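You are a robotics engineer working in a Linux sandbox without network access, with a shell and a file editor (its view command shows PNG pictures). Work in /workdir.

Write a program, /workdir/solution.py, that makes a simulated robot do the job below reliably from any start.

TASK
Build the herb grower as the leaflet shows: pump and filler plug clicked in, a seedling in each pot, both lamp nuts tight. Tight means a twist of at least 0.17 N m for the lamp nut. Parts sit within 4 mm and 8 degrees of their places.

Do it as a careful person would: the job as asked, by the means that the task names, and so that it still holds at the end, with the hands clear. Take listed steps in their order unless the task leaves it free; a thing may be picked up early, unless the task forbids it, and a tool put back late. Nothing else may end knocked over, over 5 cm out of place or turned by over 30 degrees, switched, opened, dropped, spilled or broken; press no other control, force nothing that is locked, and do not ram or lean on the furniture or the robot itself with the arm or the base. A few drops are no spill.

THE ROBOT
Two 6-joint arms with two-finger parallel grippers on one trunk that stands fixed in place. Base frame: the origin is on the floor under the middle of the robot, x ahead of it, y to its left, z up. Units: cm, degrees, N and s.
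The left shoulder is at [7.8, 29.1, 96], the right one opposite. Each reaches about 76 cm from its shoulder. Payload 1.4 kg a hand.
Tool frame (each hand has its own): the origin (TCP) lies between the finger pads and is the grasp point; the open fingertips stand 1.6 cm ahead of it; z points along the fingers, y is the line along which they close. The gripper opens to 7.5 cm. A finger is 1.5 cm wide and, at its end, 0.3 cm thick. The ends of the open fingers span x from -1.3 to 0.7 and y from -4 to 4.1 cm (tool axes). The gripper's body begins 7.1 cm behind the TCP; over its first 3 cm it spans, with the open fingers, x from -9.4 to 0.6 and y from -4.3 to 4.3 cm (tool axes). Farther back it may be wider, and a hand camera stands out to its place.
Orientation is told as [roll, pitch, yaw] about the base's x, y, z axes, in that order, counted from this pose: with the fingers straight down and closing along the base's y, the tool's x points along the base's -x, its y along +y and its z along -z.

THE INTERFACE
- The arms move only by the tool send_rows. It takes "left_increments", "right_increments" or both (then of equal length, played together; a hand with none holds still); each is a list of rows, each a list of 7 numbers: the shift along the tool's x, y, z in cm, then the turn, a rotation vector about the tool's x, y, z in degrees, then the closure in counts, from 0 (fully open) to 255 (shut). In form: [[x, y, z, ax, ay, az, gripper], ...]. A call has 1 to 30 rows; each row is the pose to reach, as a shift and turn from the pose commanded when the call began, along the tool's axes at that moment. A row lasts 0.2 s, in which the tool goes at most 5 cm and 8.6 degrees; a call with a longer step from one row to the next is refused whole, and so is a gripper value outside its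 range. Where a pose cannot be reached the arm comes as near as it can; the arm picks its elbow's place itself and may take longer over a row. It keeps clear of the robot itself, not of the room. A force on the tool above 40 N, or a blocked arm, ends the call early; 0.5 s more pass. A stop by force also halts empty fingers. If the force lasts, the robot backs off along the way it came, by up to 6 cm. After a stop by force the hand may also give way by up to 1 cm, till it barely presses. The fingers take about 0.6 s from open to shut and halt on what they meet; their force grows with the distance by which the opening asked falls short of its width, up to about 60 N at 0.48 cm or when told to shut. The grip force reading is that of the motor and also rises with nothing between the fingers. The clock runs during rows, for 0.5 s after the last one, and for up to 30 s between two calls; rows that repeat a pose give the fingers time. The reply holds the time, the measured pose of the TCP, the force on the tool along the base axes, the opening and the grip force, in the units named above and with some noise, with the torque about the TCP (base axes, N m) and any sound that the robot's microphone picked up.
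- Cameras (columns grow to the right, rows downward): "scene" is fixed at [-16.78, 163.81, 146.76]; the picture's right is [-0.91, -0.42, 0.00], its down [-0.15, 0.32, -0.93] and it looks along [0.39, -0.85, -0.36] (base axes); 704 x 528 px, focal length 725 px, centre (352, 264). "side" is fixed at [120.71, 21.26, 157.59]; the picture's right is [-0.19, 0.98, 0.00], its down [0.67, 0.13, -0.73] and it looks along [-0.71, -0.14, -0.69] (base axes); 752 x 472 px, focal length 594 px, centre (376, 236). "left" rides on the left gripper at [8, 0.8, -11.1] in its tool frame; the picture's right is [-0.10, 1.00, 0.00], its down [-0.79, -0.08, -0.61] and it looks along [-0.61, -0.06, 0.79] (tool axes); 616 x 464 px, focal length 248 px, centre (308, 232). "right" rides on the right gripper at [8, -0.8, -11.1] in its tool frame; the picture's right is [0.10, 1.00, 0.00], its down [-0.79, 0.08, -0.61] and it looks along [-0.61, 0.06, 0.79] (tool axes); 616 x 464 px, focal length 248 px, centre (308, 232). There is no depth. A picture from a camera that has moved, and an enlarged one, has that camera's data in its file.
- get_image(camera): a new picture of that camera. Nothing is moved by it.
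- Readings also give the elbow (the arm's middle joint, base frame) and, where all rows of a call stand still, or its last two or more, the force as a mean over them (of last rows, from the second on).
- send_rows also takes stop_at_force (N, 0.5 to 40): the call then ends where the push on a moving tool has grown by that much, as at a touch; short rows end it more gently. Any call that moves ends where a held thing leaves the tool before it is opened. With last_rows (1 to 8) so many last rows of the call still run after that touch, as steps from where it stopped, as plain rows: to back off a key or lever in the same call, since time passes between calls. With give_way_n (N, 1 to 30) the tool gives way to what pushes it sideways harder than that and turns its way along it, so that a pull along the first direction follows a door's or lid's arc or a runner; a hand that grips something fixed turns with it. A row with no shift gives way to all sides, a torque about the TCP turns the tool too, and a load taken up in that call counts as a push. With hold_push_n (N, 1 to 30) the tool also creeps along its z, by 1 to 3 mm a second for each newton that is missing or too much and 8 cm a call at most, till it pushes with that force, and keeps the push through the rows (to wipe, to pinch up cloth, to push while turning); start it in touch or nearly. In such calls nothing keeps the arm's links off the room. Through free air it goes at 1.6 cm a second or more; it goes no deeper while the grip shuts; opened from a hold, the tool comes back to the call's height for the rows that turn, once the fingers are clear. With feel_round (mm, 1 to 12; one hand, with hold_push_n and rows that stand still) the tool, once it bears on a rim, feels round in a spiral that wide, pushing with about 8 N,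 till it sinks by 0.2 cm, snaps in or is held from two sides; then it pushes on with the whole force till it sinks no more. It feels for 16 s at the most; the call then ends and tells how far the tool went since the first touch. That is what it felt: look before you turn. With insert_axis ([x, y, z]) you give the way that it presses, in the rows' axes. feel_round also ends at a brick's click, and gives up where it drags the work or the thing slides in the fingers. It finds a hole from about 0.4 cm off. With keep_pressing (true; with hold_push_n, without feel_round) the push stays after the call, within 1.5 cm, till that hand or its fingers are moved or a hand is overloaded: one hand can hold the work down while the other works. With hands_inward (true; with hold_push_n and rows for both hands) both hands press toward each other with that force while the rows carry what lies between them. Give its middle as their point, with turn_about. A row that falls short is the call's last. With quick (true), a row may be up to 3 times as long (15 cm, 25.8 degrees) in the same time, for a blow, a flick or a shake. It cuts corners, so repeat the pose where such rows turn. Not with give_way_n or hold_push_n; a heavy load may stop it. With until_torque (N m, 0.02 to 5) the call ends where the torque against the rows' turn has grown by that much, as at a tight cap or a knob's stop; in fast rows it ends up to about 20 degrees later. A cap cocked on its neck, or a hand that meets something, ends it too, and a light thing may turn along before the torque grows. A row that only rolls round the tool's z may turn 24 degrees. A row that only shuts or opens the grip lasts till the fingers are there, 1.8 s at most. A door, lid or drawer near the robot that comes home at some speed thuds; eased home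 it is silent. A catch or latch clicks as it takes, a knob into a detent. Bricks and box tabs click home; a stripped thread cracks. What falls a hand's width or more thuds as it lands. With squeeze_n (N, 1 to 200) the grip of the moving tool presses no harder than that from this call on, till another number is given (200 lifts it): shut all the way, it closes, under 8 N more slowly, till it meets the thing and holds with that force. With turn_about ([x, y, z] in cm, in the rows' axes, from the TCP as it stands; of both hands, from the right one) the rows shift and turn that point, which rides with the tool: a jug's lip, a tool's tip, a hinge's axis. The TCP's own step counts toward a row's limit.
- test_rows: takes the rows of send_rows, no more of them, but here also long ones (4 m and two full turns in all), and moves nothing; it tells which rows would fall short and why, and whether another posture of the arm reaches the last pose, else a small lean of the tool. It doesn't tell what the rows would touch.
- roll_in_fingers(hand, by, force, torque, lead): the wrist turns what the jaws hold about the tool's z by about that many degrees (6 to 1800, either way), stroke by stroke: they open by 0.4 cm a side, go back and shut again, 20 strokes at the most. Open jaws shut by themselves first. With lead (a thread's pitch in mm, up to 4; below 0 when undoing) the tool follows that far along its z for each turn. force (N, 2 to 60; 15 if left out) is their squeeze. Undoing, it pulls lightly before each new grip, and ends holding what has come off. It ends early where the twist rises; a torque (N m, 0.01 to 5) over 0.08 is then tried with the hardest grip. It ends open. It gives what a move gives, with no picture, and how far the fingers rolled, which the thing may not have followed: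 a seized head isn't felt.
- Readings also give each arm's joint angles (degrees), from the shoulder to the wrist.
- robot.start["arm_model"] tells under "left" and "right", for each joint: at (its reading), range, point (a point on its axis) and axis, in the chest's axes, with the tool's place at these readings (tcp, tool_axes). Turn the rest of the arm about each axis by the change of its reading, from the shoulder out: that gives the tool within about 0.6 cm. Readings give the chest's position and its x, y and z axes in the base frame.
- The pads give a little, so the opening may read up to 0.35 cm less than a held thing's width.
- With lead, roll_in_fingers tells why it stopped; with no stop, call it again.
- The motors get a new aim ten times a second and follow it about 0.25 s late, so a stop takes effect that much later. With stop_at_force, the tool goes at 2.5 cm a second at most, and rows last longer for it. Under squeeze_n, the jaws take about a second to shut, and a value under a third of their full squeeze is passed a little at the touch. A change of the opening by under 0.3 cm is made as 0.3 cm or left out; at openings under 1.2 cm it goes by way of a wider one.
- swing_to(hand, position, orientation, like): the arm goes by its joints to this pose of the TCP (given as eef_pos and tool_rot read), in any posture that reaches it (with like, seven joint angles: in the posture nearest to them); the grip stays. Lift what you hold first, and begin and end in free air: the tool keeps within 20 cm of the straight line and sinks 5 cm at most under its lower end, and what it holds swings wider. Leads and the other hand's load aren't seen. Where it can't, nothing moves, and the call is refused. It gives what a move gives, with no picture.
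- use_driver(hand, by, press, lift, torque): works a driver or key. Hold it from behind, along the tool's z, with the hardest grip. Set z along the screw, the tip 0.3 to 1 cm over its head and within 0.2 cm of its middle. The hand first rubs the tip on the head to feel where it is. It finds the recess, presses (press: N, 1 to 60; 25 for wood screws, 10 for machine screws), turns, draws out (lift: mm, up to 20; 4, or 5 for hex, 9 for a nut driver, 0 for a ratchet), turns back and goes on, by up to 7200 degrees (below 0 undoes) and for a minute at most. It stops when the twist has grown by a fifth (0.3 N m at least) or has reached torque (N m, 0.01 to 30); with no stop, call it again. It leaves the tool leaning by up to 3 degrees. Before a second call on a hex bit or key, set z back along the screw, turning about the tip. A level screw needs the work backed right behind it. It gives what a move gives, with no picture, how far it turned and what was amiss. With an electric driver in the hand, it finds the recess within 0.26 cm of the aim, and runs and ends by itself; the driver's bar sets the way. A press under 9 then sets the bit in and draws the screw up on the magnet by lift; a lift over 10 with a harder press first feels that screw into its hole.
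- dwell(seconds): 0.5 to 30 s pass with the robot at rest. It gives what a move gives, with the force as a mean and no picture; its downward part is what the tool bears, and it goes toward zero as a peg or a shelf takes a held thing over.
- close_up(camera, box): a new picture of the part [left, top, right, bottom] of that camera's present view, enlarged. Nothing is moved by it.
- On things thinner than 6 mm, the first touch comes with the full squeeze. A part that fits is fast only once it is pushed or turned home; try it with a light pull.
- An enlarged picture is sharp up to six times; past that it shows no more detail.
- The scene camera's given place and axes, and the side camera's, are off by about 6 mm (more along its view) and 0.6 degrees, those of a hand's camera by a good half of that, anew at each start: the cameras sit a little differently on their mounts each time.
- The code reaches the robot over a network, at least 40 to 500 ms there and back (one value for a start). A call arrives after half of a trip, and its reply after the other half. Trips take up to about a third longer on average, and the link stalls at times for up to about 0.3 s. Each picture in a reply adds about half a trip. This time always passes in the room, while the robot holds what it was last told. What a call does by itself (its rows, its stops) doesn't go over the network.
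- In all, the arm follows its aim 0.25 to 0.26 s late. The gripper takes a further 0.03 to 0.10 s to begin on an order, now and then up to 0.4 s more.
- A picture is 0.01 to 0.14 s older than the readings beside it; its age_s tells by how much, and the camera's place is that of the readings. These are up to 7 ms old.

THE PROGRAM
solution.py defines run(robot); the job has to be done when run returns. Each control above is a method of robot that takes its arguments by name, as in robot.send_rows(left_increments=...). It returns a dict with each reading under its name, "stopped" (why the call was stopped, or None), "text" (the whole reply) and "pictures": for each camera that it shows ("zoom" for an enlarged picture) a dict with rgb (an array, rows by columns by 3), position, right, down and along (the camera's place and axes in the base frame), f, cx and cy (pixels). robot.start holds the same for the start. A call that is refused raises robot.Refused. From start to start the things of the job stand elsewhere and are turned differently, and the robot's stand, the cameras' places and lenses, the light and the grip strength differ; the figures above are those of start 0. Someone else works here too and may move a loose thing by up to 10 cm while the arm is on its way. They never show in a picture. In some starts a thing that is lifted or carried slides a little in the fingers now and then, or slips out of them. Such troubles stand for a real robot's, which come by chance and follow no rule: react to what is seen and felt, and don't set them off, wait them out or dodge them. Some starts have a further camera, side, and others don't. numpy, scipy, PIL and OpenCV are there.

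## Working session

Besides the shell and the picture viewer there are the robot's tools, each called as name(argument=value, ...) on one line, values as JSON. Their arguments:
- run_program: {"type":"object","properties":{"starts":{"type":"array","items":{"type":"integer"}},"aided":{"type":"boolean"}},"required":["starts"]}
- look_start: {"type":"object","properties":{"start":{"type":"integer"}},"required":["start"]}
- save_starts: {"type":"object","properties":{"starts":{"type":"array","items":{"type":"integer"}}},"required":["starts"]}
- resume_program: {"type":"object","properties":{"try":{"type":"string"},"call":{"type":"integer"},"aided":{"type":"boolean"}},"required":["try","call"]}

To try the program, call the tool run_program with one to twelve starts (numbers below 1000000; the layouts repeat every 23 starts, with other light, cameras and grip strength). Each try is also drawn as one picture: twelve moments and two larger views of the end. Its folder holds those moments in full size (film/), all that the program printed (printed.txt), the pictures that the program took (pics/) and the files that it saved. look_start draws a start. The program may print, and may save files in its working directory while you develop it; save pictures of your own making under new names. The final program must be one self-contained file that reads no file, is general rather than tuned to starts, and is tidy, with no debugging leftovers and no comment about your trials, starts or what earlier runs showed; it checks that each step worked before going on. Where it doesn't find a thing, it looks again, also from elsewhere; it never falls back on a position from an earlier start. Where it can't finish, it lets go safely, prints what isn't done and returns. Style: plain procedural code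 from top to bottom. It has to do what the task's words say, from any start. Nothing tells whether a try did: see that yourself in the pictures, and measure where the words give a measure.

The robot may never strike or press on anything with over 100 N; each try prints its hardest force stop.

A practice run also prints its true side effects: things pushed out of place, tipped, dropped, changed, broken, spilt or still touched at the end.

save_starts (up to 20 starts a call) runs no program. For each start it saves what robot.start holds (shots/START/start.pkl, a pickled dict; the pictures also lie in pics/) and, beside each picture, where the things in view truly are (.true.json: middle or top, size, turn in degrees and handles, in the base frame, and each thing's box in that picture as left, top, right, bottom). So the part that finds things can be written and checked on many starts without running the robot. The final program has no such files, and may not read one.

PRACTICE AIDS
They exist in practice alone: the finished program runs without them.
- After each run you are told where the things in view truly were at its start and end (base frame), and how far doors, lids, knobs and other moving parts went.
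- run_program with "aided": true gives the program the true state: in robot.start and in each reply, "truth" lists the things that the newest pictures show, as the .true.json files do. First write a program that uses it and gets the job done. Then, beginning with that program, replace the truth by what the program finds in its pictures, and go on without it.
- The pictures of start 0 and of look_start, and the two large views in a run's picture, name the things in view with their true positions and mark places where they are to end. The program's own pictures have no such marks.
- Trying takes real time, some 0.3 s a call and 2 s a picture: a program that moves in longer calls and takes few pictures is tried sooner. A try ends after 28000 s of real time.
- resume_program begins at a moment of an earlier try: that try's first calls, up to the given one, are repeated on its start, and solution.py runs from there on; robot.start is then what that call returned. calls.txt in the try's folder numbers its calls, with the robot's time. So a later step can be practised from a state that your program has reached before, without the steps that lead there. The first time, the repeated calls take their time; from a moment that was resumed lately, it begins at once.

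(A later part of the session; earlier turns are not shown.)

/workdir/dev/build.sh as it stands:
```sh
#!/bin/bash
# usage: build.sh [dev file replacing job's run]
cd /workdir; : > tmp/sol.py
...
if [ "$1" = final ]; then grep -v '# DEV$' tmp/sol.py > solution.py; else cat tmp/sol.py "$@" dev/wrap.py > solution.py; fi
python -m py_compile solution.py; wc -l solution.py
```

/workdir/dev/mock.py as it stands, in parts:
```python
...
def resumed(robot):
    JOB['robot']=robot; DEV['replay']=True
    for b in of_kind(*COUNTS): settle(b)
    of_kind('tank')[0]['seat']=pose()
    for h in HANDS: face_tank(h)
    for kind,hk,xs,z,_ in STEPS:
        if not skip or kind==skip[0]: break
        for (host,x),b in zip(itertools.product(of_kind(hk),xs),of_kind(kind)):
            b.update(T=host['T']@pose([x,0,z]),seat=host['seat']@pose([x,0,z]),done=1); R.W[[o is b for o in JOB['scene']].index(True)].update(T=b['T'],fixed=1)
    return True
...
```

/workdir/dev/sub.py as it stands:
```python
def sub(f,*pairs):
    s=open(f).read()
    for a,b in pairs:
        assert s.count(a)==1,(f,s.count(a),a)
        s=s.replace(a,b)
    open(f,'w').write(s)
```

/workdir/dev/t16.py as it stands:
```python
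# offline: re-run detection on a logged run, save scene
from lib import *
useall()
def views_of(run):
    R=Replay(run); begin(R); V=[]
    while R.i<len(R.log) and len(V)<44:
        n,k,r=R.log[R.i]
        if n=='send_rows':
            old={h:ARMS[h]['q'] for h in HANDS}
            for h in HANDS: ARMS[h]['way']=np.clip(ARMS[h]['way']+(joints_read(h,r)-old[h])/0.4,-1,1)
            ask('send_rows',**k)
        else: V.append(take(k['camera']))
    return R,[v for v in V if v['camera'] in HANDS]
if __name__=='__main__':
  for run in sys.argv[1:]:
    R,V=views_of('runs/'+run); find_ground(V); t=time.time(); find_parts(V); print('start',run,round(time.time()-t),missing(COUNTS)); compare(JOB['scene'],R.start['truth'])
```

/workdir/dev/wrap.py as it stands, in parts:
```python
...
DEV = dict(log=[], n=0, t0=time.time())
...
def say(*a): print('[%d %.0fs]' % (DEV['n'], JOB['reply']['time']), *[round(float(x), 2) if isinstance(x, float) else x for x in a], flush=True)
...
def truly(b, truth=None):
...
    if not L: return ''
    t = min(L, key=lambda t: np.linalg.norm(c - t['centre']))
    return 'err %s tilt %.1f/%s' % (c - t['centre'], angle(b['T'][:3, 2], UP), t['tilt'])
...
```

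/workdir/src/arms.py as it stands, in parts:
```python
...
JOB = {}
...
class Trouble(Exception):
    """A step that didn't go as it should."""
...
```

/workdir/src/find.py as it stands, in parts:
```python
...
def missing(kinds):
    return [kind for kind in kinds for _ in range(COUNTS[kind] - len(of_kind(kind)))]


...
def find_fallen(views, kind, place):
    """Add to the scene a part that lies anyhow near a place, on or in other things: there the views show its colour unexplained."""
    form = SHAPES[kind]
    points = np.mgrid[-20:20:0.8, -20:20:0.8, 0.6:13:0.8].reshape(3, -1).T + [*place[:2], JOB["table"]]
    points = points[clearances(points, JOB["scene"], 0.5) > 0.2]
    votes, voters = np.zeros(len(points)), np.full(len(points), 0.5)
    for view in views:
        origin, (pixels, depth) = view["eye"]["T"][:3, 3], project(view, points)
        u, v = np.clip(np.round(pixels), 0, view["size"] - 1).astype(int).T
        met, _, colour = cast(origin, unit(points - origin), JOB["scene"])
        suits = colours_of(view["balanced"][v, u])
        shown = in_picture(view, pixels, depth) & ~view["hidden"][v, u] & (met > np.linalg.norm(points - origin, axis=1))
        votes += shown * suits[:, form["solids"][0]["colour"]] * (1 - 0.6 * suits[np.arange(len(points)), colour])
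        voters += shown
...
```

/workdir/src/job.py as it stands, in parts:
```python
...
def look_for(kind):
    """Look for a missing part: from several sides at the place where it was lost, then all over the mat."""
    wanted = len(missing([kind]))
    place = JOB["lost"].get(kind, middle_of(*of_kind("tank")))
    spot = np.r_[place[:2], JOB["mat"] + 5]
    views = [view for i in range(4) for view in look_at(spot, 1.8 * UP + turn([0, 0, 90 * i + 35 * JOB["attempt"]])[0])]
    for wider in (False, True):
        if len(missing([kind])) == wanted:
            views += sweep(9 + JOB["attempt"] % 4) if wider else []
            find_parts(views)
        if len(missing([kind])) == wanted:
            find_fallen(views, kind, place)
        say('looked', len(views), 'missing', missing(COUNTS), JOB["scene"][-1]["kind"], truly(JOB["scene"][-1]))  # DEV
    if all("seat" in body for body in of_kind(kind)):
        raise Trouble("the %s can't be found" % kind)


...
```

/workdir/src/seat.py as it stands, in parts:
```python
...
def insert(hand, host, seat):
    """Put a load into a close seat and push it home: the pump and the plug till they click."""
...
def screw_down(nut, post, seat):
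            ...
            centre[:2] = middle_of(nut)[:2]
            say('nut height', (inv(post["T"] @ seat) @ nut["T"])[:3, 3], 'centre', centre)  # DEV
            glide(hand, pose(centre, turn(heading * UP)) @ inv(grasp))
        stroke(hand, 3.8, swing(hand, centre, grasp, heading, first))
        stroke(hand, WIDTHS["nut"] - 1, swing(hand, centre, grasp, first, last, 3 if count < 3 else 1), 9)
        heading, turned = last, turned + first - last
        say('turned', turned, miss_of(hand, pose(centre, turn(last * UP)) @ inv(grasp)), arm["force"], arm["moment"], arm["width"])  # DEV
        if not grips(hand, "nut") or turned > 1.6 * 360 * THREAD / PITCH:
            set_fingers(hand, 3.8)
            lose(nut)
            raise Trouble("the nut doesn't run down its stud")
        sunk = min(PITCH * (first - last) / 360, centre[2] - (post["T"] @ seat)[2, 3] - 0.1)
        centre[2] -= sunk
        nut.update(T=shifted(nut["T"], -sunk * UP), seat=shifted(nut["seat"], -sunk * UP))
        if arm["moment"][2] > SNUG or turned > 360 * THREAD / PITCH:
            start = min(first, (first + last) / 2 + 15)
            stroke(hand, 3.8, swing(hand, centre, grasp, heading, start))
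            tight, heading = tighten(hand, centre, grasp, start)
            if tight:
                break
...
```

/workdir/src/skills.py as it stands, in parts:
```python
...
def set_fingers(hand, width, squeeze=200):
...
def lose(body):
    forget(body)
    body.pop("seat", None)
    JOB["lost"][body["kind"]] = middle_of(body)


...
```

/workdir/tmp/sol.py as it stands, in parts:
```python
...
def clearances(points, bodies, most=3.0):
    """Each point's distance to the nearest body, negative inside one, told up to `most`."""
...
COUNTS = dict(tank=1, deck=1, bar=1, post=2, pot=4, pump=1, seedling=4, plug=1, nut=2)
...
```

```bash
cd /workdir && sed -i "s/for b in of_kind(\*COUNTS): settle(b)/for b in of_kind(*COUNTS): b['square']=True/" dev/mock.py
export OMP_NUM_THREADS=1; (timeout 550 python dev/mock.py 4 0.25 & (timeout 300 python dev/mock.py 5 0.12 post; python dev/t16.py 013_start0 013_start3 013_start5 013_start12 2>&1 | grep -E '^start|MISS|TILT|Error'); wait); for m in 4 5; do grep -E "TROUBLE|take|END|FINAL|Error|arc|draw|site|\*\*\*|looked" runs/mock$m/log.txt | cut -c1-100 | head -70; done
```

```text
real 142 s, cpu 141 s
real 174 s, cpu 172 s
start 013_start0 19 []
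start 013_start3 16 []
start 013_start5 19 []
start 013_start12 19 []
[0 1s] take pump left 53.56 [47.2  54.7  75.41] tilt 91 tool [-0.02  0.03 -1.  ] rest [41.73 56.56 7
*** MOVED pump [50.07 60.9  75.39]
[3 9s] TROUBLE the pump isn't where it was
[11 16s] looked 4 missing [] pump err [-0.03 -0.02  0.02] tilt 92.0/92
[11 16s] looked 4 missing [] pump err [-0.03 -0.02  0.02] tilt 92.0/92
[11 16s] take pump left 54.71 [50.04 60.88 75.41] tilt 91 tool [ 0.2   0.16 -0.97] rest [41.04 54.37
[27 43s] take pump left 36.15 [39.12 55.64 75.41] tilt 92 tool [ 0.66 -0.43 -0.62] rest [38.65 56.14
[42 69s] take pump left 18.53 [38.63 56.08 76.24] tilt 0 tool [ 0.09 -0.   -1.  ] rest False
[64 105s] take deck left 24.97 [64.5  34.5  76.44] tilt 0 tool [ 0.48 -0.13 -0.87] rest False
[85 131s] take plug left 19.26 [41.4 39.3 75.8] tilt 0 tool [ 0.  0. -1.] rest False
[108 169s] take pot left 19.4 [44.6  46.5  77.04] tilt 0 tool [ 0.38  0.18 -0.91] rest False
[124 192s] take pot left 18.78 [41.1  28.7  77.04] tilt 0 tool [ 0.15  0.31 -0.94] rest False
*** SLIDE
[140 214s] take pot left 17.84 [46.9  37.   77.04] tilt 0 tool [ 0.07  0.05 -1.  ] rest False
*** MOVED pot [41.93 41.48 77.02]
[142 218s] TROUBLE the pot isn't where it was
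[150 228s] looked 4 missing [] pot err [-0.   -0.02  0.01] tilt 0.0/0
[150 228s] looked 4 missing [] pot err [-0.   -0.02  0.01] tilt 0.0/0
[150 228s] take pot left 17.84 [41.93 41.46 77.03] tilt 0 tool [ 0.08 -0.04 -1.  ] rest False
*** DROP [41.81 41.49 77.03]
[158 240s] TROUBLE a held thing left the tool
[169 253s] looked 4 missing [] pot err [-0.01 -0.01  0.  ] tilt 0.0/0
[169 253s] looked 4 missing [] pot err [-0.01 -0.01  0.  ] tilt 0.0/0
[169 253s] take pot left 17.84 [41.8  41.48 77.03] tilt 0 tool [ 0.07 -0.05 -1.  ] rest False
[185 272s] take pot left 19.03 [34.5  16.4  75.96] tilt 75 tool [ 0.5   0.4  -0.77] rest False
*** SLIDE
[205 299s] take seedling left 22.23 [ 53.9  -15.5   78.25] tilt 0 tool [ 0.5  -0.5  -0.71] rest Fals
*** SLIDE
[221 319s] take seedling right 20.98 [ 49.1  -39.8   77.35] tilt 0 tool [ 0.2  -0.61 -0.77] rest Fal
[238 345s] take seedling right 19.96 [ 54.9  -42.3   77.35] tilt 0 tool [ 0.41 -0.12 -0.91] rest Fal
*** SLIDE
[250 363s] TROUBLE the seedling has met the rim of its seat
[264 373s] take seedling right 21.34 [ 61.4  -40.1   75.55] tilt 80 tool [ 0.64  0.05 -0.77] rest Fa
[280 396s] site [ 50.3 -33.9  75.5] 19.41 19.41
[280 396s] site [51.6  30.73 75.5 ] 19.53 19.54
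[280 396s] take post right 49.81 [ 60.6  -22.5   76.39] tilt 90 tool [ 0.5   0.   -0.87] rest [43.11
*** SLIDE
[294 418s] take post left 23.37 [42.62 18.52 75.59] tilt 90 tool [ 0.03 -0.57 -0.82] rest False
*** MOVED post [39.89 22.86 75.58]
[297 428s] TROUBLE the post isn't where it was
[305 438s] looked 4 missing [] post err [-0.  0.  0.] tilt 90.0/90
[305 438s] looked 4 missing [] post err [-0.  0.  0.] tilt 90.0/90
[305 438s] site [ 50.3 -33.9  75.5] 19.41 19.41
[305 438s] site [51.6  30.73 75.5 ] 19.53 19.54
[305 438s] take post left 23.36 [39.89 22.86 75.58] tilt 89 tool [ 0.05 -0.57 -0.82] rest False
[326 465s] site [ 50.3 -33.9  75.5] 19.41 19.41
[326 465s] site [51.6  30.73 75.5 ] 19.53 19.58
[326 465s] take post right 42.34 [ 60.6  -29.    76.39] tilt 90 tool [ 0.42  0.   -0.91] rest [ 38.0
*** SLIDE
*** DROP [ 45.06 -41.42  74.67]
[340 484s] TROUBLE a held thing left the tool
[352 497s] looked 4 missing [] post err [ 0.   -0.    0.01] tilt 90.0/90
[352 497s] looked 4 missing [] post err [ 0.   -0.    0.01] tilt 90.0/90
[352 497s] site [ 50.3 -33.9  75.5] 19.41 19.41
[352 497s] site [51.6  30.73 75.5 ] 19.53 19.58
[352 497s] take post right 24.54 [ 45.06 -41.42  74.68] tilt 89 tool [-0.21 -0.15 -0.97] rest False
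   draw 25.0 right [ 69.62 -15.66  76.36  62.02 -15.66  76.36] [ 0.31  0.75 -0.59] [  0.     0.   -1
[376 538s] TROUBLE the bar isn't where it was
[385 552s] looked 4 missing [] bar err [-0.01 -0.03 -0.  ] tilt 0.0/0
[385 552s] looked 4 missing [] bar err [-0.01 -0.03 -0.  ] tilt 0.0/0
   draw 24.9 right [ 69.61 -15.69  76.36  62.01 -15.69  76.36] [ 0.31  0.75 -0.59] [  0.    -0.   -1
[388 560s] TROUBLE the bar isn't where it was
[397 574s] looked 4 missing [] bar err [-0.   -0.02 -0.  ] tilt 0.0/0
[397 574s] looked 4 missing [] bar err [-0.   -0.02 -0.  ] tilt 0.0/0
   draw 24.9 right [ 69.61 -15.68  76.36  62.01 -15.68  76.36] [ 0.31  0.75 -0.59] [  0.     0.   -1
[400 582s] TROUBLE the bar isn't where it was
[409 597s] looked 4 missing [] bar err [-0.   -0.03 -0.  ] tilt 0.0/0
[409 597s] looked 4 missing [] bar err [-0.   -0.03 -0.  ] tilt 0.0/0
   draw 24.9 right [ 69.62 -15.69  76.36  62.02 -15.69  76.36] [ 0.31  0.75 -0.59] [  0.    -0.   -1
[412 605s] TROUBLE the bar isn't where it was
[0 1s] site [57.  32.  75.5] 21.08 21.08
[0 1s] site [52.78 39.24 75.5 ] 20.12 20.12
[0 1s] take post left 41.42 [62.3  30.5  76.39] tilt 90 tool [ 0.35  0.35 -0.87] rest [19.58 64.96 7
[15 26s] take post left 23.25 [11.03 65.09 75.59] tilt 90 tool [ 0.57 -0.01 -0.82] rest False
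[36 59s] site [57.  32.  75.5] 21.08 21.08
[36 59s] site [52.78 39.24 75.5 ] 20.12 20.14
[36 59s] take post left 43.71 [66.9  25.9  76.39] tilt 90 tool [ 0.5   0.5  -0.71] rest [30.39 65.92
*** MOVED post [71.5  20.86 75.57]
[38 63s] TROUBLE the post isn't where it was
[46 73s] looked 4 missing [] post err [-0.02  0.01  0.01] tilt 90.0/90
[46 73s] looked 4 missing [] post err [-0.02  0.01  0.01] tilt 90.0/90
[46 73s] site [57.  32.  75.5] 21.08 21.08
[46 73s] site [52.78 39.24 75.5 ] 20.12 20.14
[46 73s] take post left 48.74 [71.48 20.87 75.58] tilt 89 tool [ 0.58  0.4  -0.71] rest [25.29 66.85
[61 97s] take post left 23.35 [17.52 70.52 75.59] tilt 90 tool [ 0.45 -0.22 -0.87] rest False
*** SLIDE
[86 135s] take bar left 19.48 [50.8  50.8  75.68] tilt 0 tool [ 0.  0. -1.] rest False
[111 168s] take nut left 21.79 [57.  32.  75.5] tilt 0 tool [ 0.11 -0.63 -0.77] rest False
[135 208s] arc left 505 325 [ 0.42  0.   -0.91]
[183 306s] take nut left 23.84 [52.78 39.24 75.5 ] tilt 0 tool [ 0.19 -0.74 -0.64] rest False
[210 354s] arc left 445 290 [ 0.42  0.   -0.91]
[217 366s] TROUBLE the nut doesn't run down its stud
[226 378s] looked 4 missing ['nut'] post err [ 0.01  0.01 -0.01] tilt 0.1/0
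[246 413s] looked 14 missing ['nut'] post err [ 0.01  0.01 -0.01] tilt 0.1/0
[246 413s] TROUBLE the nut can't be found
[254 424s] looked 4 missing ['nut'] post err [ 0.01  0.01 -0.01] tilt 0.1/0
[277 472s] looked 15 missing ['nut'] post err [ 0.01  0.01 -0.01] tilt 0.1/0
[277 472s] TROUBLE the nut can't be found
[285 484s] looked 4 missing ['nut'] post err [ 0.01  0.01 -0.01] tilt 0.1/0
[310 525s] looked 16 missing ['nut'] post err [ 0.01  0.01 -0.01] tilt 0.1/0
[310 525s] TROUBLE the nut can't be found
[318 535s] looked 4 missing ['nut'] post err [ 0.01  0.01 -0.01] tilt 0.1/0
[336 568s] looked 13 missing ['nut'] post err [ 0.01  0.01 -0.01] tilt 0.1/0
[336 568s] TROUBLE the nut can't be found
[344 578s] looked 4 missing ['nut'] post err [ 0.01  0.01 -0.01] tilt 0.1/0
[364 613s] looked 14 missing ['nut'] post err [ 0.01  0.01 -0.01] tilt 0.1/0
[364 613s] TROUBLE the nut can't be found
[372 622s] looked 4 missing ['nut'] post err [ 0.01  0.01 -0.01] tilt 0.1/0
[395 669s] looked 15 missing ['nut'] post err [ 0.01  0.01 -0.01] tilt 0.1/0
[395 669s] TROUBLE the nut can't be found
[404 686s] looked 4 missing ['nut'] post err [ 0.01  0.01 -0.01] tilt 0.1/0
[428 727s] looked 16 missing [] nut err [ 45.66  13.14 -18.31] tilt 88.2/0
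[428 727s] TROUBLE no way was found to get the nut to its seat
[430 734s] END 1
FINAL plug [-0.   0.   8.7] 0 | pot [-10.6   0.    5.3] 0 | pot [-5.2  0.   5.3] 0 | pot [5.2 0.  5.
```

```bash
cd /workdir && grep -E "^\[(20[3-9]|21[0-7]) " runs/mock5/log.txt | cut -c1-200
```

```text
[203 349s] started 145 [-0.1  -0.12 -0.55] [0 0 0] [0 0 0]
[205 351s]    fingers 3.16 0 [0 0 0]
[208 352s]   refit nut n235 m0.16 w0.07 err [0.02 0.02 0.53] tilt 0.6/0 | tank n85 m0.92 w0.81 err [ 0.01  0.11 -0.03] tilt 0.1/0 |
[208 352s] seat nut [-0.04 -0.01 -0.1 ] [-0.59  0.36  0.  ]
[210 354s]   refit nut n464 m0.57 w0.18 err [-0.15  0.21  0.34] tilt 0.3/0 | tank n85 m0.93 w0.82 err [ 0.03  0.06 -0.02] tilt 0.1/0 |
[210 354s] seat nut [-0.    0.29 -0.29] [ 0.25  0.24 -0.08]
[210 354s] arc left 445 290 [ 0.42  0.   -0.91]
[213 358s]   refit nut n185 m0.96 w0.75 err [-0.33  0.    0.5 ] tilt 0.1/0 |
[213 358s] nut height [-0.23  0.29  0.47] centre [45.32 34.92 94.2 ]
[216 365s] turned 155 [ 0.33 -0.07  0.8  -0.25 -1.62 -0.03] [0 0 0] [0 0 0] 1.35
[217 366s]    fingers 3.8 0 [0 0 0]
[217 366s] TROUBLE the nut doesn't run down its stud
```

```bash
cd /workdir && python - <<'E'
import sys,re; sys.path.insert(0,'dev')
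from sub import sub
sub('src/find.py',('''0.6:13:0.8]''','''0.6:23:0.8]'''),
('''    points = points[clearances(points, JOB["scene"], 0.5) > 0.2]
''','''    room = clearances(points, JOB["scene"], 5)
    points = points[(room > 0.2) & (room < min(form["radius"] + 1, 5))]
'''))
sub('src/seat.py',('''            set_fingers(hand, 3.8)
            lose(nut)
            raise Trouble("the nut doesn't run down its stud")''','''            set_fingers(hand, 3.8)
            del nut["seat"]
            nut["square"] = False
            raise Trouble("the nut doesn't run down its stud")'''))
sub('src/job.py',('''        say('looked', len(views), 'missing', missing(COUNTS), JOB["scene"][-1]["kind"], truly(JOB["scene"][-1]))  # DEV
''','''    say('looked', len(views), 'missing', missing(COUNTS), JOB["scene"][-1]["kind"], truly(JOB["scene"][-1]))  # DEV
'''))
E
dev/build.sh
```

```text
2308 solution.py
```

run_program(starts=[0,1,2,3,4,5,6,7,8,9,10,11], aided=true)

```text
start 0: the simulator could not run this start; take another

start 1: the simulator could not run this start; take another

start 2: the simulator could not run this start; take another

start 3: the simulator could not run this start; take another

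start 4: the program ran to its end; ended at 1937 s after 934 calls; force stops 0; side effects: none; picture: runs/032_start4/film.png
truly, at the start (base frame, cm): grower tank middle [52.0, 7.5, 77.9], turned -90.0 degrees; pot deck middle [64.5, 34.5, 76.4], turned -90.0 degrees; grow pot middle [44.6, 46.5, 77.0], turned -27.0 degrees; seedling plug middle [61.4, -40.1, 75.5], turned 8.0 degrees; grow pot middle [46.9, 37.0, 77.0], turned -83.0 degrees; seedling plug middle [54.9, -42.3, 77.3], turned -169.0 degrees; grow pot middle [34.5, 16.4, 75.8], turned -133.0 degrees; seedling plug middle [53.9, -15.5, 78.2], turned 88.0 degrees; grow pot middle [41.1, 28.7, 77.0], turned -135.0 degrees; seedling plug middle [49.1, -39.8, 77.3], turned -64.0 degrees; lamp post middle [60.6, -22.5, 76.4], turned -90.0 degrees; lamp post middle [60.6, -29.0, 76.4], turned -90.0 degrees; lamp bar middle [66.8, 0.0, 75.7], turned -90.0 degrees; water pump middle [47.2, 54.7, 75.3], turned 113.0 degrees; filler plug middle [41.4, 39.3, 75.8], turned -17.0 degrees; lamp nut middle [50.3, -33.9, 75.5], turned -179.0 degrees
truly, at the end (base frame, cm): grower tank middle [51.7, 7.6, 77.9], turned -90.0 degrees; pot deck middle [51.7, 7.7, 81.7], turned -90.0 degrees; grow pot middle [51.8, -3.0, 80.2], turned -121.0 degrees; seedling plug middle [51.8, -3.0, 81.8], turned -136.0 degrees; grow pot middle [51.8, 2.6, 80.2], turned -89.0 degrees; seedling plug middle [51.9, 2.7, 81.8], turned -94.0 degrees; grow pot middle [51.6, 18.4, 80.2], turned -72.0 degrees; seedling plug middle [51.6, 18.4, 81.8], turned 76.0 degrees; grow pot middle [51.7, 12.8, 80.2], turned -56.0 degrees; seedling plug middle [51.6, 12.9, 81.8], turned 37.0 degrees; lamp post middle [51.8, 22.8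, 85.9], turned -95.0 degrees; lamp post middle [51.7, -7.6, 85.9], turned -95.0 degrees; lamp bar middle [51.8, 7.5, 93.1], turned -91.0 degrees; water pump middle [51.7, 7.6, 77.9], turned -163.0 degrees; filler plug middle [51.7, 7.7, 83.6], turned -131.0 degrees; lamp nut middle [51.8, 22.8, 94.2], turned 37.0 degrees
real 3742 s, cpu 244 s

start 5: the simulator could not run this start; take another

start 6: the simulator could not run this start; take another

start 7: the simulator could not run this start; take another

start 8: the program did not end by itself; ended at 115 s after 75 calls; force stops 0; side effects: none; picture: runs/032_start8/film.png
truly, at the start (base frame, cm): grower tank middle [52.0, 17.5, 77.9], turned -90.0 degrees; pot deck middle [64.5, 44.5, 76.4], turned -90.0 degrees; grow pot middle [40.1, 65.3, 76.1], turned -12.0 degrees; seedling plug middle [44.6, -32.2, 77.3], turned 141.0 degrees; grow pot middle [55.3, 45.7, 77.0], turned -116.0 degrees; seedling plug middle [64.5, -25.8, 77.3], turned -85.0 degrees; grow pot middle [41.1, 32.5, 77.0], turned -118.0 degrees; seedling plug middle [52.3, -5.5, 78.2], turned -123.0 degrees; grow pot middle [35.7, 43.6, 75.8], turned 75.0 degrees; seedling plug middle [38.2, -29.9, 77.3], turned -33.0 degrees; lamp post middle [60.6, -12.5, 76.4], turned -90.0 degrees; lamp post middle [60.6, -19.0, 76.4], turned -90.0 degrees; lamp bar middle [66.8, 10.0, 75.7], turned -90.0 degrees; water pump middle [51.7, 63.3, 75.3], turned 84.0 degrees; filler plug middle [46.0, 47.5, 75.8], turned -90.0 degrees; lamp nut middle [40.0, -12.4, 75.5], turned 8.0 degrees
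truly, at the end (base frame, cm): grower tank middle [52.0, 17.5, 77.9], turned -90.0 degrees; pot deck middle [64.5, 44.5, 76.4], turned -90.0 degrees; grow pot middle [40.1, 65.3, 76.1], turned -12.0 degrees; seedling plug middle [44.6, -32.2, 77.3], turned 141.0 degrees; grow pot middle [55.3, 45.7, 77.0], turned -116.0 degrees; seedling plug middle [64.5, -25.8, 77.3], turned -85.0 degrees; grow pot middle [41.1, 32.5, 77.0], turned -118.0 degrees; seedling plug middle [52.3, -5.5, 78.2], turned -123.0 degrees; grow pot middle [35.7, 43.6, 75.8], turned 75.0 degrees; seedling plug middle [38.2, -29.9, 77.3], turned -33.0 degrees; lamp post middle [60.6, -12.5, 76.4], turned -90.0 degrees; lamp post middle [60.6, -19.0, 76.4], turned -90.0 degrees; lamp bar middle [66.8, 10.0, 75.7], turned -90.0 degrees; water pump middle [51.7, 63.3, 75.3], turned 84.0 degrees; filler plug middle [46.0, 47.5, 75.8], turned -90.0 degrees; lamp nut middle [40.0, -12.4, 75.5], turned 8.0 degrees

start 9: the simulator could not run this start; take another

start 10: the program ran to its end; ended at 852 s after 390 calls; force stops 0; side effects: hg plug1 broken; picture: runs/032_start10/film.png
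truly, at the start (base frame, cm): grower tank middle [52.0, 12.5, 77.9], turned -90.0 degrees; pot deck middle [64.5, 39.5, 76.4], turned -90.0 degrees; grow pot middle [41.7, 52.6, 77.0], turned 126.0 degrees; seedling plug middle [33.9, -21.0, 75.5], turned 94.0 degrees; grow pot middle [51.3, 44.5, 77.0], turned 101.0 degrees; seedling plug middle [49.7, -9.2, 78.2], turned 106.0 degrees; grow pot middle [54.0, 35.0, 77.0], turned -90.0 degrees; seedling plug middle [56.1, -8.5, 78.2], turned 64.0 degrees; grow pot middle [35.7, 34.9, 76.1], turned 77.0 degrees; seedling plug middle [34.0, -26.1, 75.5], turned -93.0 degrees; lamp post middle [60.6, -17.5, 76.4], turned -90.0 degrees; lamp post middle [60.6, -24.0, 76.4], turned -90.0 degrees; lamp bar middle [66.8, 5.0, 75.7], turned -90.0 degrees; water pump middle [53.8, 58.2, 75.3], turned -76.0 degrees; filler plug middle [41.6, 45.5, 75.8], turned 145.0 degrees; lamp nut middle [55.5, -37.7, 74.6], turned -50.0 degrees
truly, at the end (base frame, cm): grower tank middle [52.0, 12.5, 77.9], turned -90.0 degrees; pot deck middle [52.0, 12.4, 81.7], turned -90.0 degrees; grow pot middle [52.1, 7.2, 80.2], turned 62.0 degrees; seedling plug middle [33.9, -21.0, 75.5], turned 94.0 degrees; grow pot middle [52.0, 17.7, 80.2], turned 8.0 degrees; seedling plug middle [49.8, -9.2, 78.2], turned 107.0 degrees; grow pot middle [52.1, 22.9, 80.2], turned -100.0 degrees; seedling plug middle [56.1, -8.5, 78.2], turned 64.0 degrees; grow pot middle [52.1, 1.8, 80.2], turned 79.0 degrees; seedling plug middle [34.0, -26.1, 75.5], turned -93.0 degrees; lamp post middle [60.6, -17.5, 76.4], turned -90.0 degrees; lamp post middle [60.6, -24.0, 76.4], turned -90.0 degrees; lamp bar middle [66.8, 5.0, 75.7], turned -90.0 degrees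; water pump middle [52.0, 12.5, 77.9], turned 23.0 degrees; filler plug middle [52.0, 12.4, 83.6], turned 146.0 degrees; lamp nut middle [55.5, -37.7, 74.6], turned -50.0 degrees
real 1591 s, cpu 262 s

start 11: the simulator could not run this start; take another
```

```bash
cd /workdir; free -m; cat /sys/fs/cgroup/memory.max /sys/fs/cgroup/memory.peak /sys/fs/cgroup/memory.events 2>/dev/null; df -h /workdir | tail -1; for d in runs/032_*; do echo "$d $(ls $d | wc -l) $(stat -c %y $d/log.txt 2>/dev/null | cut -c12-19) $(tail -1 $d/log.txt 2>/dev/null | cut -c1-120) || $(tail -2 $d/printed.txt 2>/dev/null| cut -c1-200)"; done
```

```text
               total        used        free      shared  buff/cache   available
Mem:            3987         370        3625          13         225        3616
Swap:              0           0           0
/dev/vda        252G  4.8G   77G   6% /
runs/032_start0 4 06:34:18    gain right [1.12 1.14 1.19] || 
runs/032_start1 4 06:34:38    gain right [1.03 1.04 1.05] || 
runs/032_start10 64 06:59:29 FINAL plug [0.1 0.  8.7] 0 | pot [-5.2  0.   5.3] 0 | pot [10.7  0.1  5.3] 0 | pot [5.3 0.1 5.3] 0 | pot [-10.4   0.1    || real 1591 s, cpu 262 s
runs/032_start11 4 06:34:20    gain right [1.13 1.13 1.13] || 
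runs/032_start2 4 06:45:32    gain right [1.07 1.06 1.05] || 
runs/032_start3 4 06:34:38    gain left [0.69 0.71 0.71] || 
runs/032_start4 165 07:35:25 FINAL plug [-0.1  0.   8.7] 0 | pot [-10.8  -0.1   5.3] 0 | pot [-5.2  0.   5.3] 0 | pot [10.6  0.1  5.3] 0 | pot [5.  0 || real 3742 s, cpu 244 s
runs/032_start5 4 06:34:17    gain right [1.13 1.17 1.19] || 
runs/032_start6 4 06:36:05    gain right [1.11 1.07 1.04] || 
runs/032_start7 4 06:36:10    sightings 4002 26 median miss px 0.38 jit [0.03 0.02 0.02 0.03 0.02 0.03] 379 || 
runs/032_start8 7 06:35:21    sightings 5293 31 median miss px 0.35 jit [0.03 0.02 0.02 0.03 0.03 0.02] 498 || 
runs/032_start9 4 06:45:32    gain left [0.99 0.99 0.99] || 
```

```bash
cd /workdir; ls; ls src dev; wc -l src/*.py; free -m; nproc; cat dev/build.sh; cat dev/wrap.py
```

```text
__pycache__
dev
pics
runs
shots
solution.py
src
start0
tmp
dev:
barreach.py
build.sh
design.py
dims.py
dims2.py
e1.py
e2.py
e3.py
e4.py
e5.py
expbase.py
fitj.py
fm.py
free.py
gt.py
lib.py
mock.py
mont.py
pba.py
pba2.py
pba3.py
pm.py
s1.py
s2.py
s3.py
sfm.py
shapes0.py
show.sh
sub.py
survey.py
t1.py
t10.py
t11.py
t12.py
t13.py
t14.py
t15.py
t16.py
t17.py
t18.py
t19.py
t2.py
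t20.py
t21.py
t22.py
t23.py
t3.py
t4.py
t5.py
t6.py
t7.py
t8.py
t9.py
tcal.py
track.py
truths.py
tsweep.py
wrap.py
x1.py
x2.py
x3.py

src:
arms.py
calib.py
find.py
fit.py
geo.py
ground.py
hand.py
job.py
kin.py
parts.py
plan.py
seat.py
see.py
skills.py
survey.py
   172 src/arms.py
   130 src/calib.py
   187 src/find.py
   122 src/fit.py
   125 src/geo.py
   134 src/ground.py
    44 src/hand.py
   149 src/job.py
   140 src/kin.py
    32 src/parts.py
   315 src/plan.py
   243 src/seat.py
    87 src/see.py
   340 src/skills.py
    19 src/survey.py
  2239 total
               total        used        free      shared  buff/cache   available
Mem:            3987         368        3635          13         215        3618
Swap:              0           0           0
2
#!/bin/bash
# usage: build.sh [dev file replacing job's run]
cd /workdir; : > tmp/sol.py
for f in kin geo hand parts arms see fit calib survey ground find plan skills seat job; do [ -f src/$f.py ] && cat src/$f.py >> tmp/sol.py; done
if [ "$1" = final ]; then grep -v '# DEV$' tmp/sol.py > solution.py; else cat tmp/sol.py "$@" dev/wrap.py > solution.py; fi
python -m py_compile solution.py; wc -l solution.py

import pickle, time, sys, os, traceback
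np.set_printoptions(precision=2, suppress=True, linewidth=200)
DEV = dict(log=[], n=0, t0=time.time())
def _strip(r):
    return {**{k: v for k, v in r.items() if k != 'arm_model'}, 'pictures': {c: {k: v for k, v in p.items() if k != 'rgb'} for c, p in r['pictures'].items()}}
class _Proxy:
    def __init__(s, robot): s.r = robot; s.start = robot.start; s.Refused = robot.Refused
    def __getattr__(s, name):
        def f(**kw):
            try: r = getattr(s.r, name)(**kw)
            except s.Refused as e:
                print('REFUSED', name, e); raise
            DEV['n'] += 1; DEV['log'].append((name, kw, _strip(r)))
            if r.get('truth'): DEV['truth'] = r['truth']
            if r.get('stopped'): print('    STOP', r['stopped'])
            extra = [l for l in r['text'].split('\n') if not l.startswith(('stopped', 'time', 'left_', 'right_', 'chest', 'taken', 'left joints', 'right joints', 'truth'))]
            if any(extra) and name == 'send_rows': print('    #%d' % DEV['n'], ' | '.join(extra)[:260])
            return r
        return f
def say(*a): print('[%d %.0fs]' % (DEV['n'], JOB['reply']['time']), *[round(float(x), 2) if isinstance(x, float) else x for x in a], flush=True)
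def keep(tag=''):
    if not DEV.get('replay'): pickle.dump(({k: v for k, v in JOB.items() if k not in ('robot', 'reply', 'views')}, ARMS), open('state_%d.pkl' % DEV['n'], 'wb'))
    say('kept', tag)
def restore(robot, run, n):
    import glob
    J, A = pickle.load(open('/workdir/runs/%s/state_%d.pkl' % (run, n), 'rb'))
    JOB.clear(); JOB.update(J, robot=robot); ARMS.update(A); note(robot.start); DEV['n'] = n
    for b in of_kind(*COUNTS): b['shape'] = SHAPES[b['kind']]
    for a in ARMS.values(): a.setdefault('aim', a['T']); a.setdefault('lead', np.zeros(6))
def shot(views, lines, tag=''):
    ims = []
    for v in views:
        im = np.uint8(255 * np.clip(v['balanced'][..., ::-1] / 255, 0, 1) ** 0.7).copy()
        for l in lines:
            if l['view'] is v:
                for q, g in zip(project(v, apply(l['body']['T'], l['local']))[0], l['good']): cv2.circle(im, (int(q[0] * 16), int(q[1] * 16)), 14, (255, 255, 0) if g else (0, 0, 255), -1, cv2.LINE_AA, 4)
        im = cv2.resize(im, (616, 464)); cv2.putText(im, '%d %s %s' % (DEV['n'], v['camera'], tag), (4, 20), 0, 0.7, (0, 255, 255), 2); ims.append(im)
    if ims: cv2.imwrite('f%04d.jpg' % DEV['n'], np.hstack(ims))
NAMES = {'grower tank': 'tank', 'pot deck': 'deck', 'grow pot': 'pot', 'seedling plug': 'seedling', 'lamp post': 'post', 'lamp bar': 'bar', 'water pump': 'pump', 'filler plug': 'plug', 'lamp nut': 'nut'}
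def dump_route(hand, goal):
    pickle.dump(({k: v for k, v in JOB.items() if k not in ('robot', 'reply')}, ARMS, hand, goal), open('route_%d.pkl' % DEV['n'], 'wb'))
def resumed(robot):
    if 'RESUME' in globals(): restore(robot, *RESUME); return True
def final_truth():
    if DEV.get('truth'):
        for c in HANDS:
            take(c)
            for t in DEV['truth']: DEV.setdefault('all', {})[t['name'], tuple(t['centre'])] = t
        T = [t for t in DEV['all'].values() if t['name'] == 'grower tank'][0]; F = inv(pose(np.array(T['centre']) - 3 * UP, turn(T['yaw'] * UP)))
        print('FINAL', *['%s %s %s |' % (NAMES.get(t['name']), apply(F, t['centre']).round(1), t['tilt']) for k, t in sorted(DEV['all'].items())])
def truly(b, truth=None):
    c = middle_of(b); L = [t for t in truth or DEV.get('truth') or [] if NAMES.get(t['name']) == b['kind']]
    if not L: return ''
    t = min(L, key=lambda t: np.linalg.norm(c - t['centre']))
    return 'err %s tilt %.1f/%s' % (c - t['centre'], angle(b['T'][:3, 2], UP), t['tilt'])
_print = print
def print(*a, **k):
    k.pop('flush', 0)
    if 'out' not in DEV: DEV['out'] = open('log.txt', 'w')
    _print(*a, file=DEV['out'], flush=True, **k)
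_run = run
def run(robot):
    DEV.update(log=[], n=0, t0=time.time(), truth=robot.start.get('truth'))
    try: _run(_Proxy(robot))
    except Exception: print(traceback.format_exc()); _print(traceback.format_exc()[-700:])
    finally:
        _print('real %.0f s, cpu %.0f s' % (time.time() - DEV['t0'], time.process_time()))
        if not DEV.get('replay'): pickle.dump((robot.start, DEV['log']), open('log.pkl', 'wb'))
```

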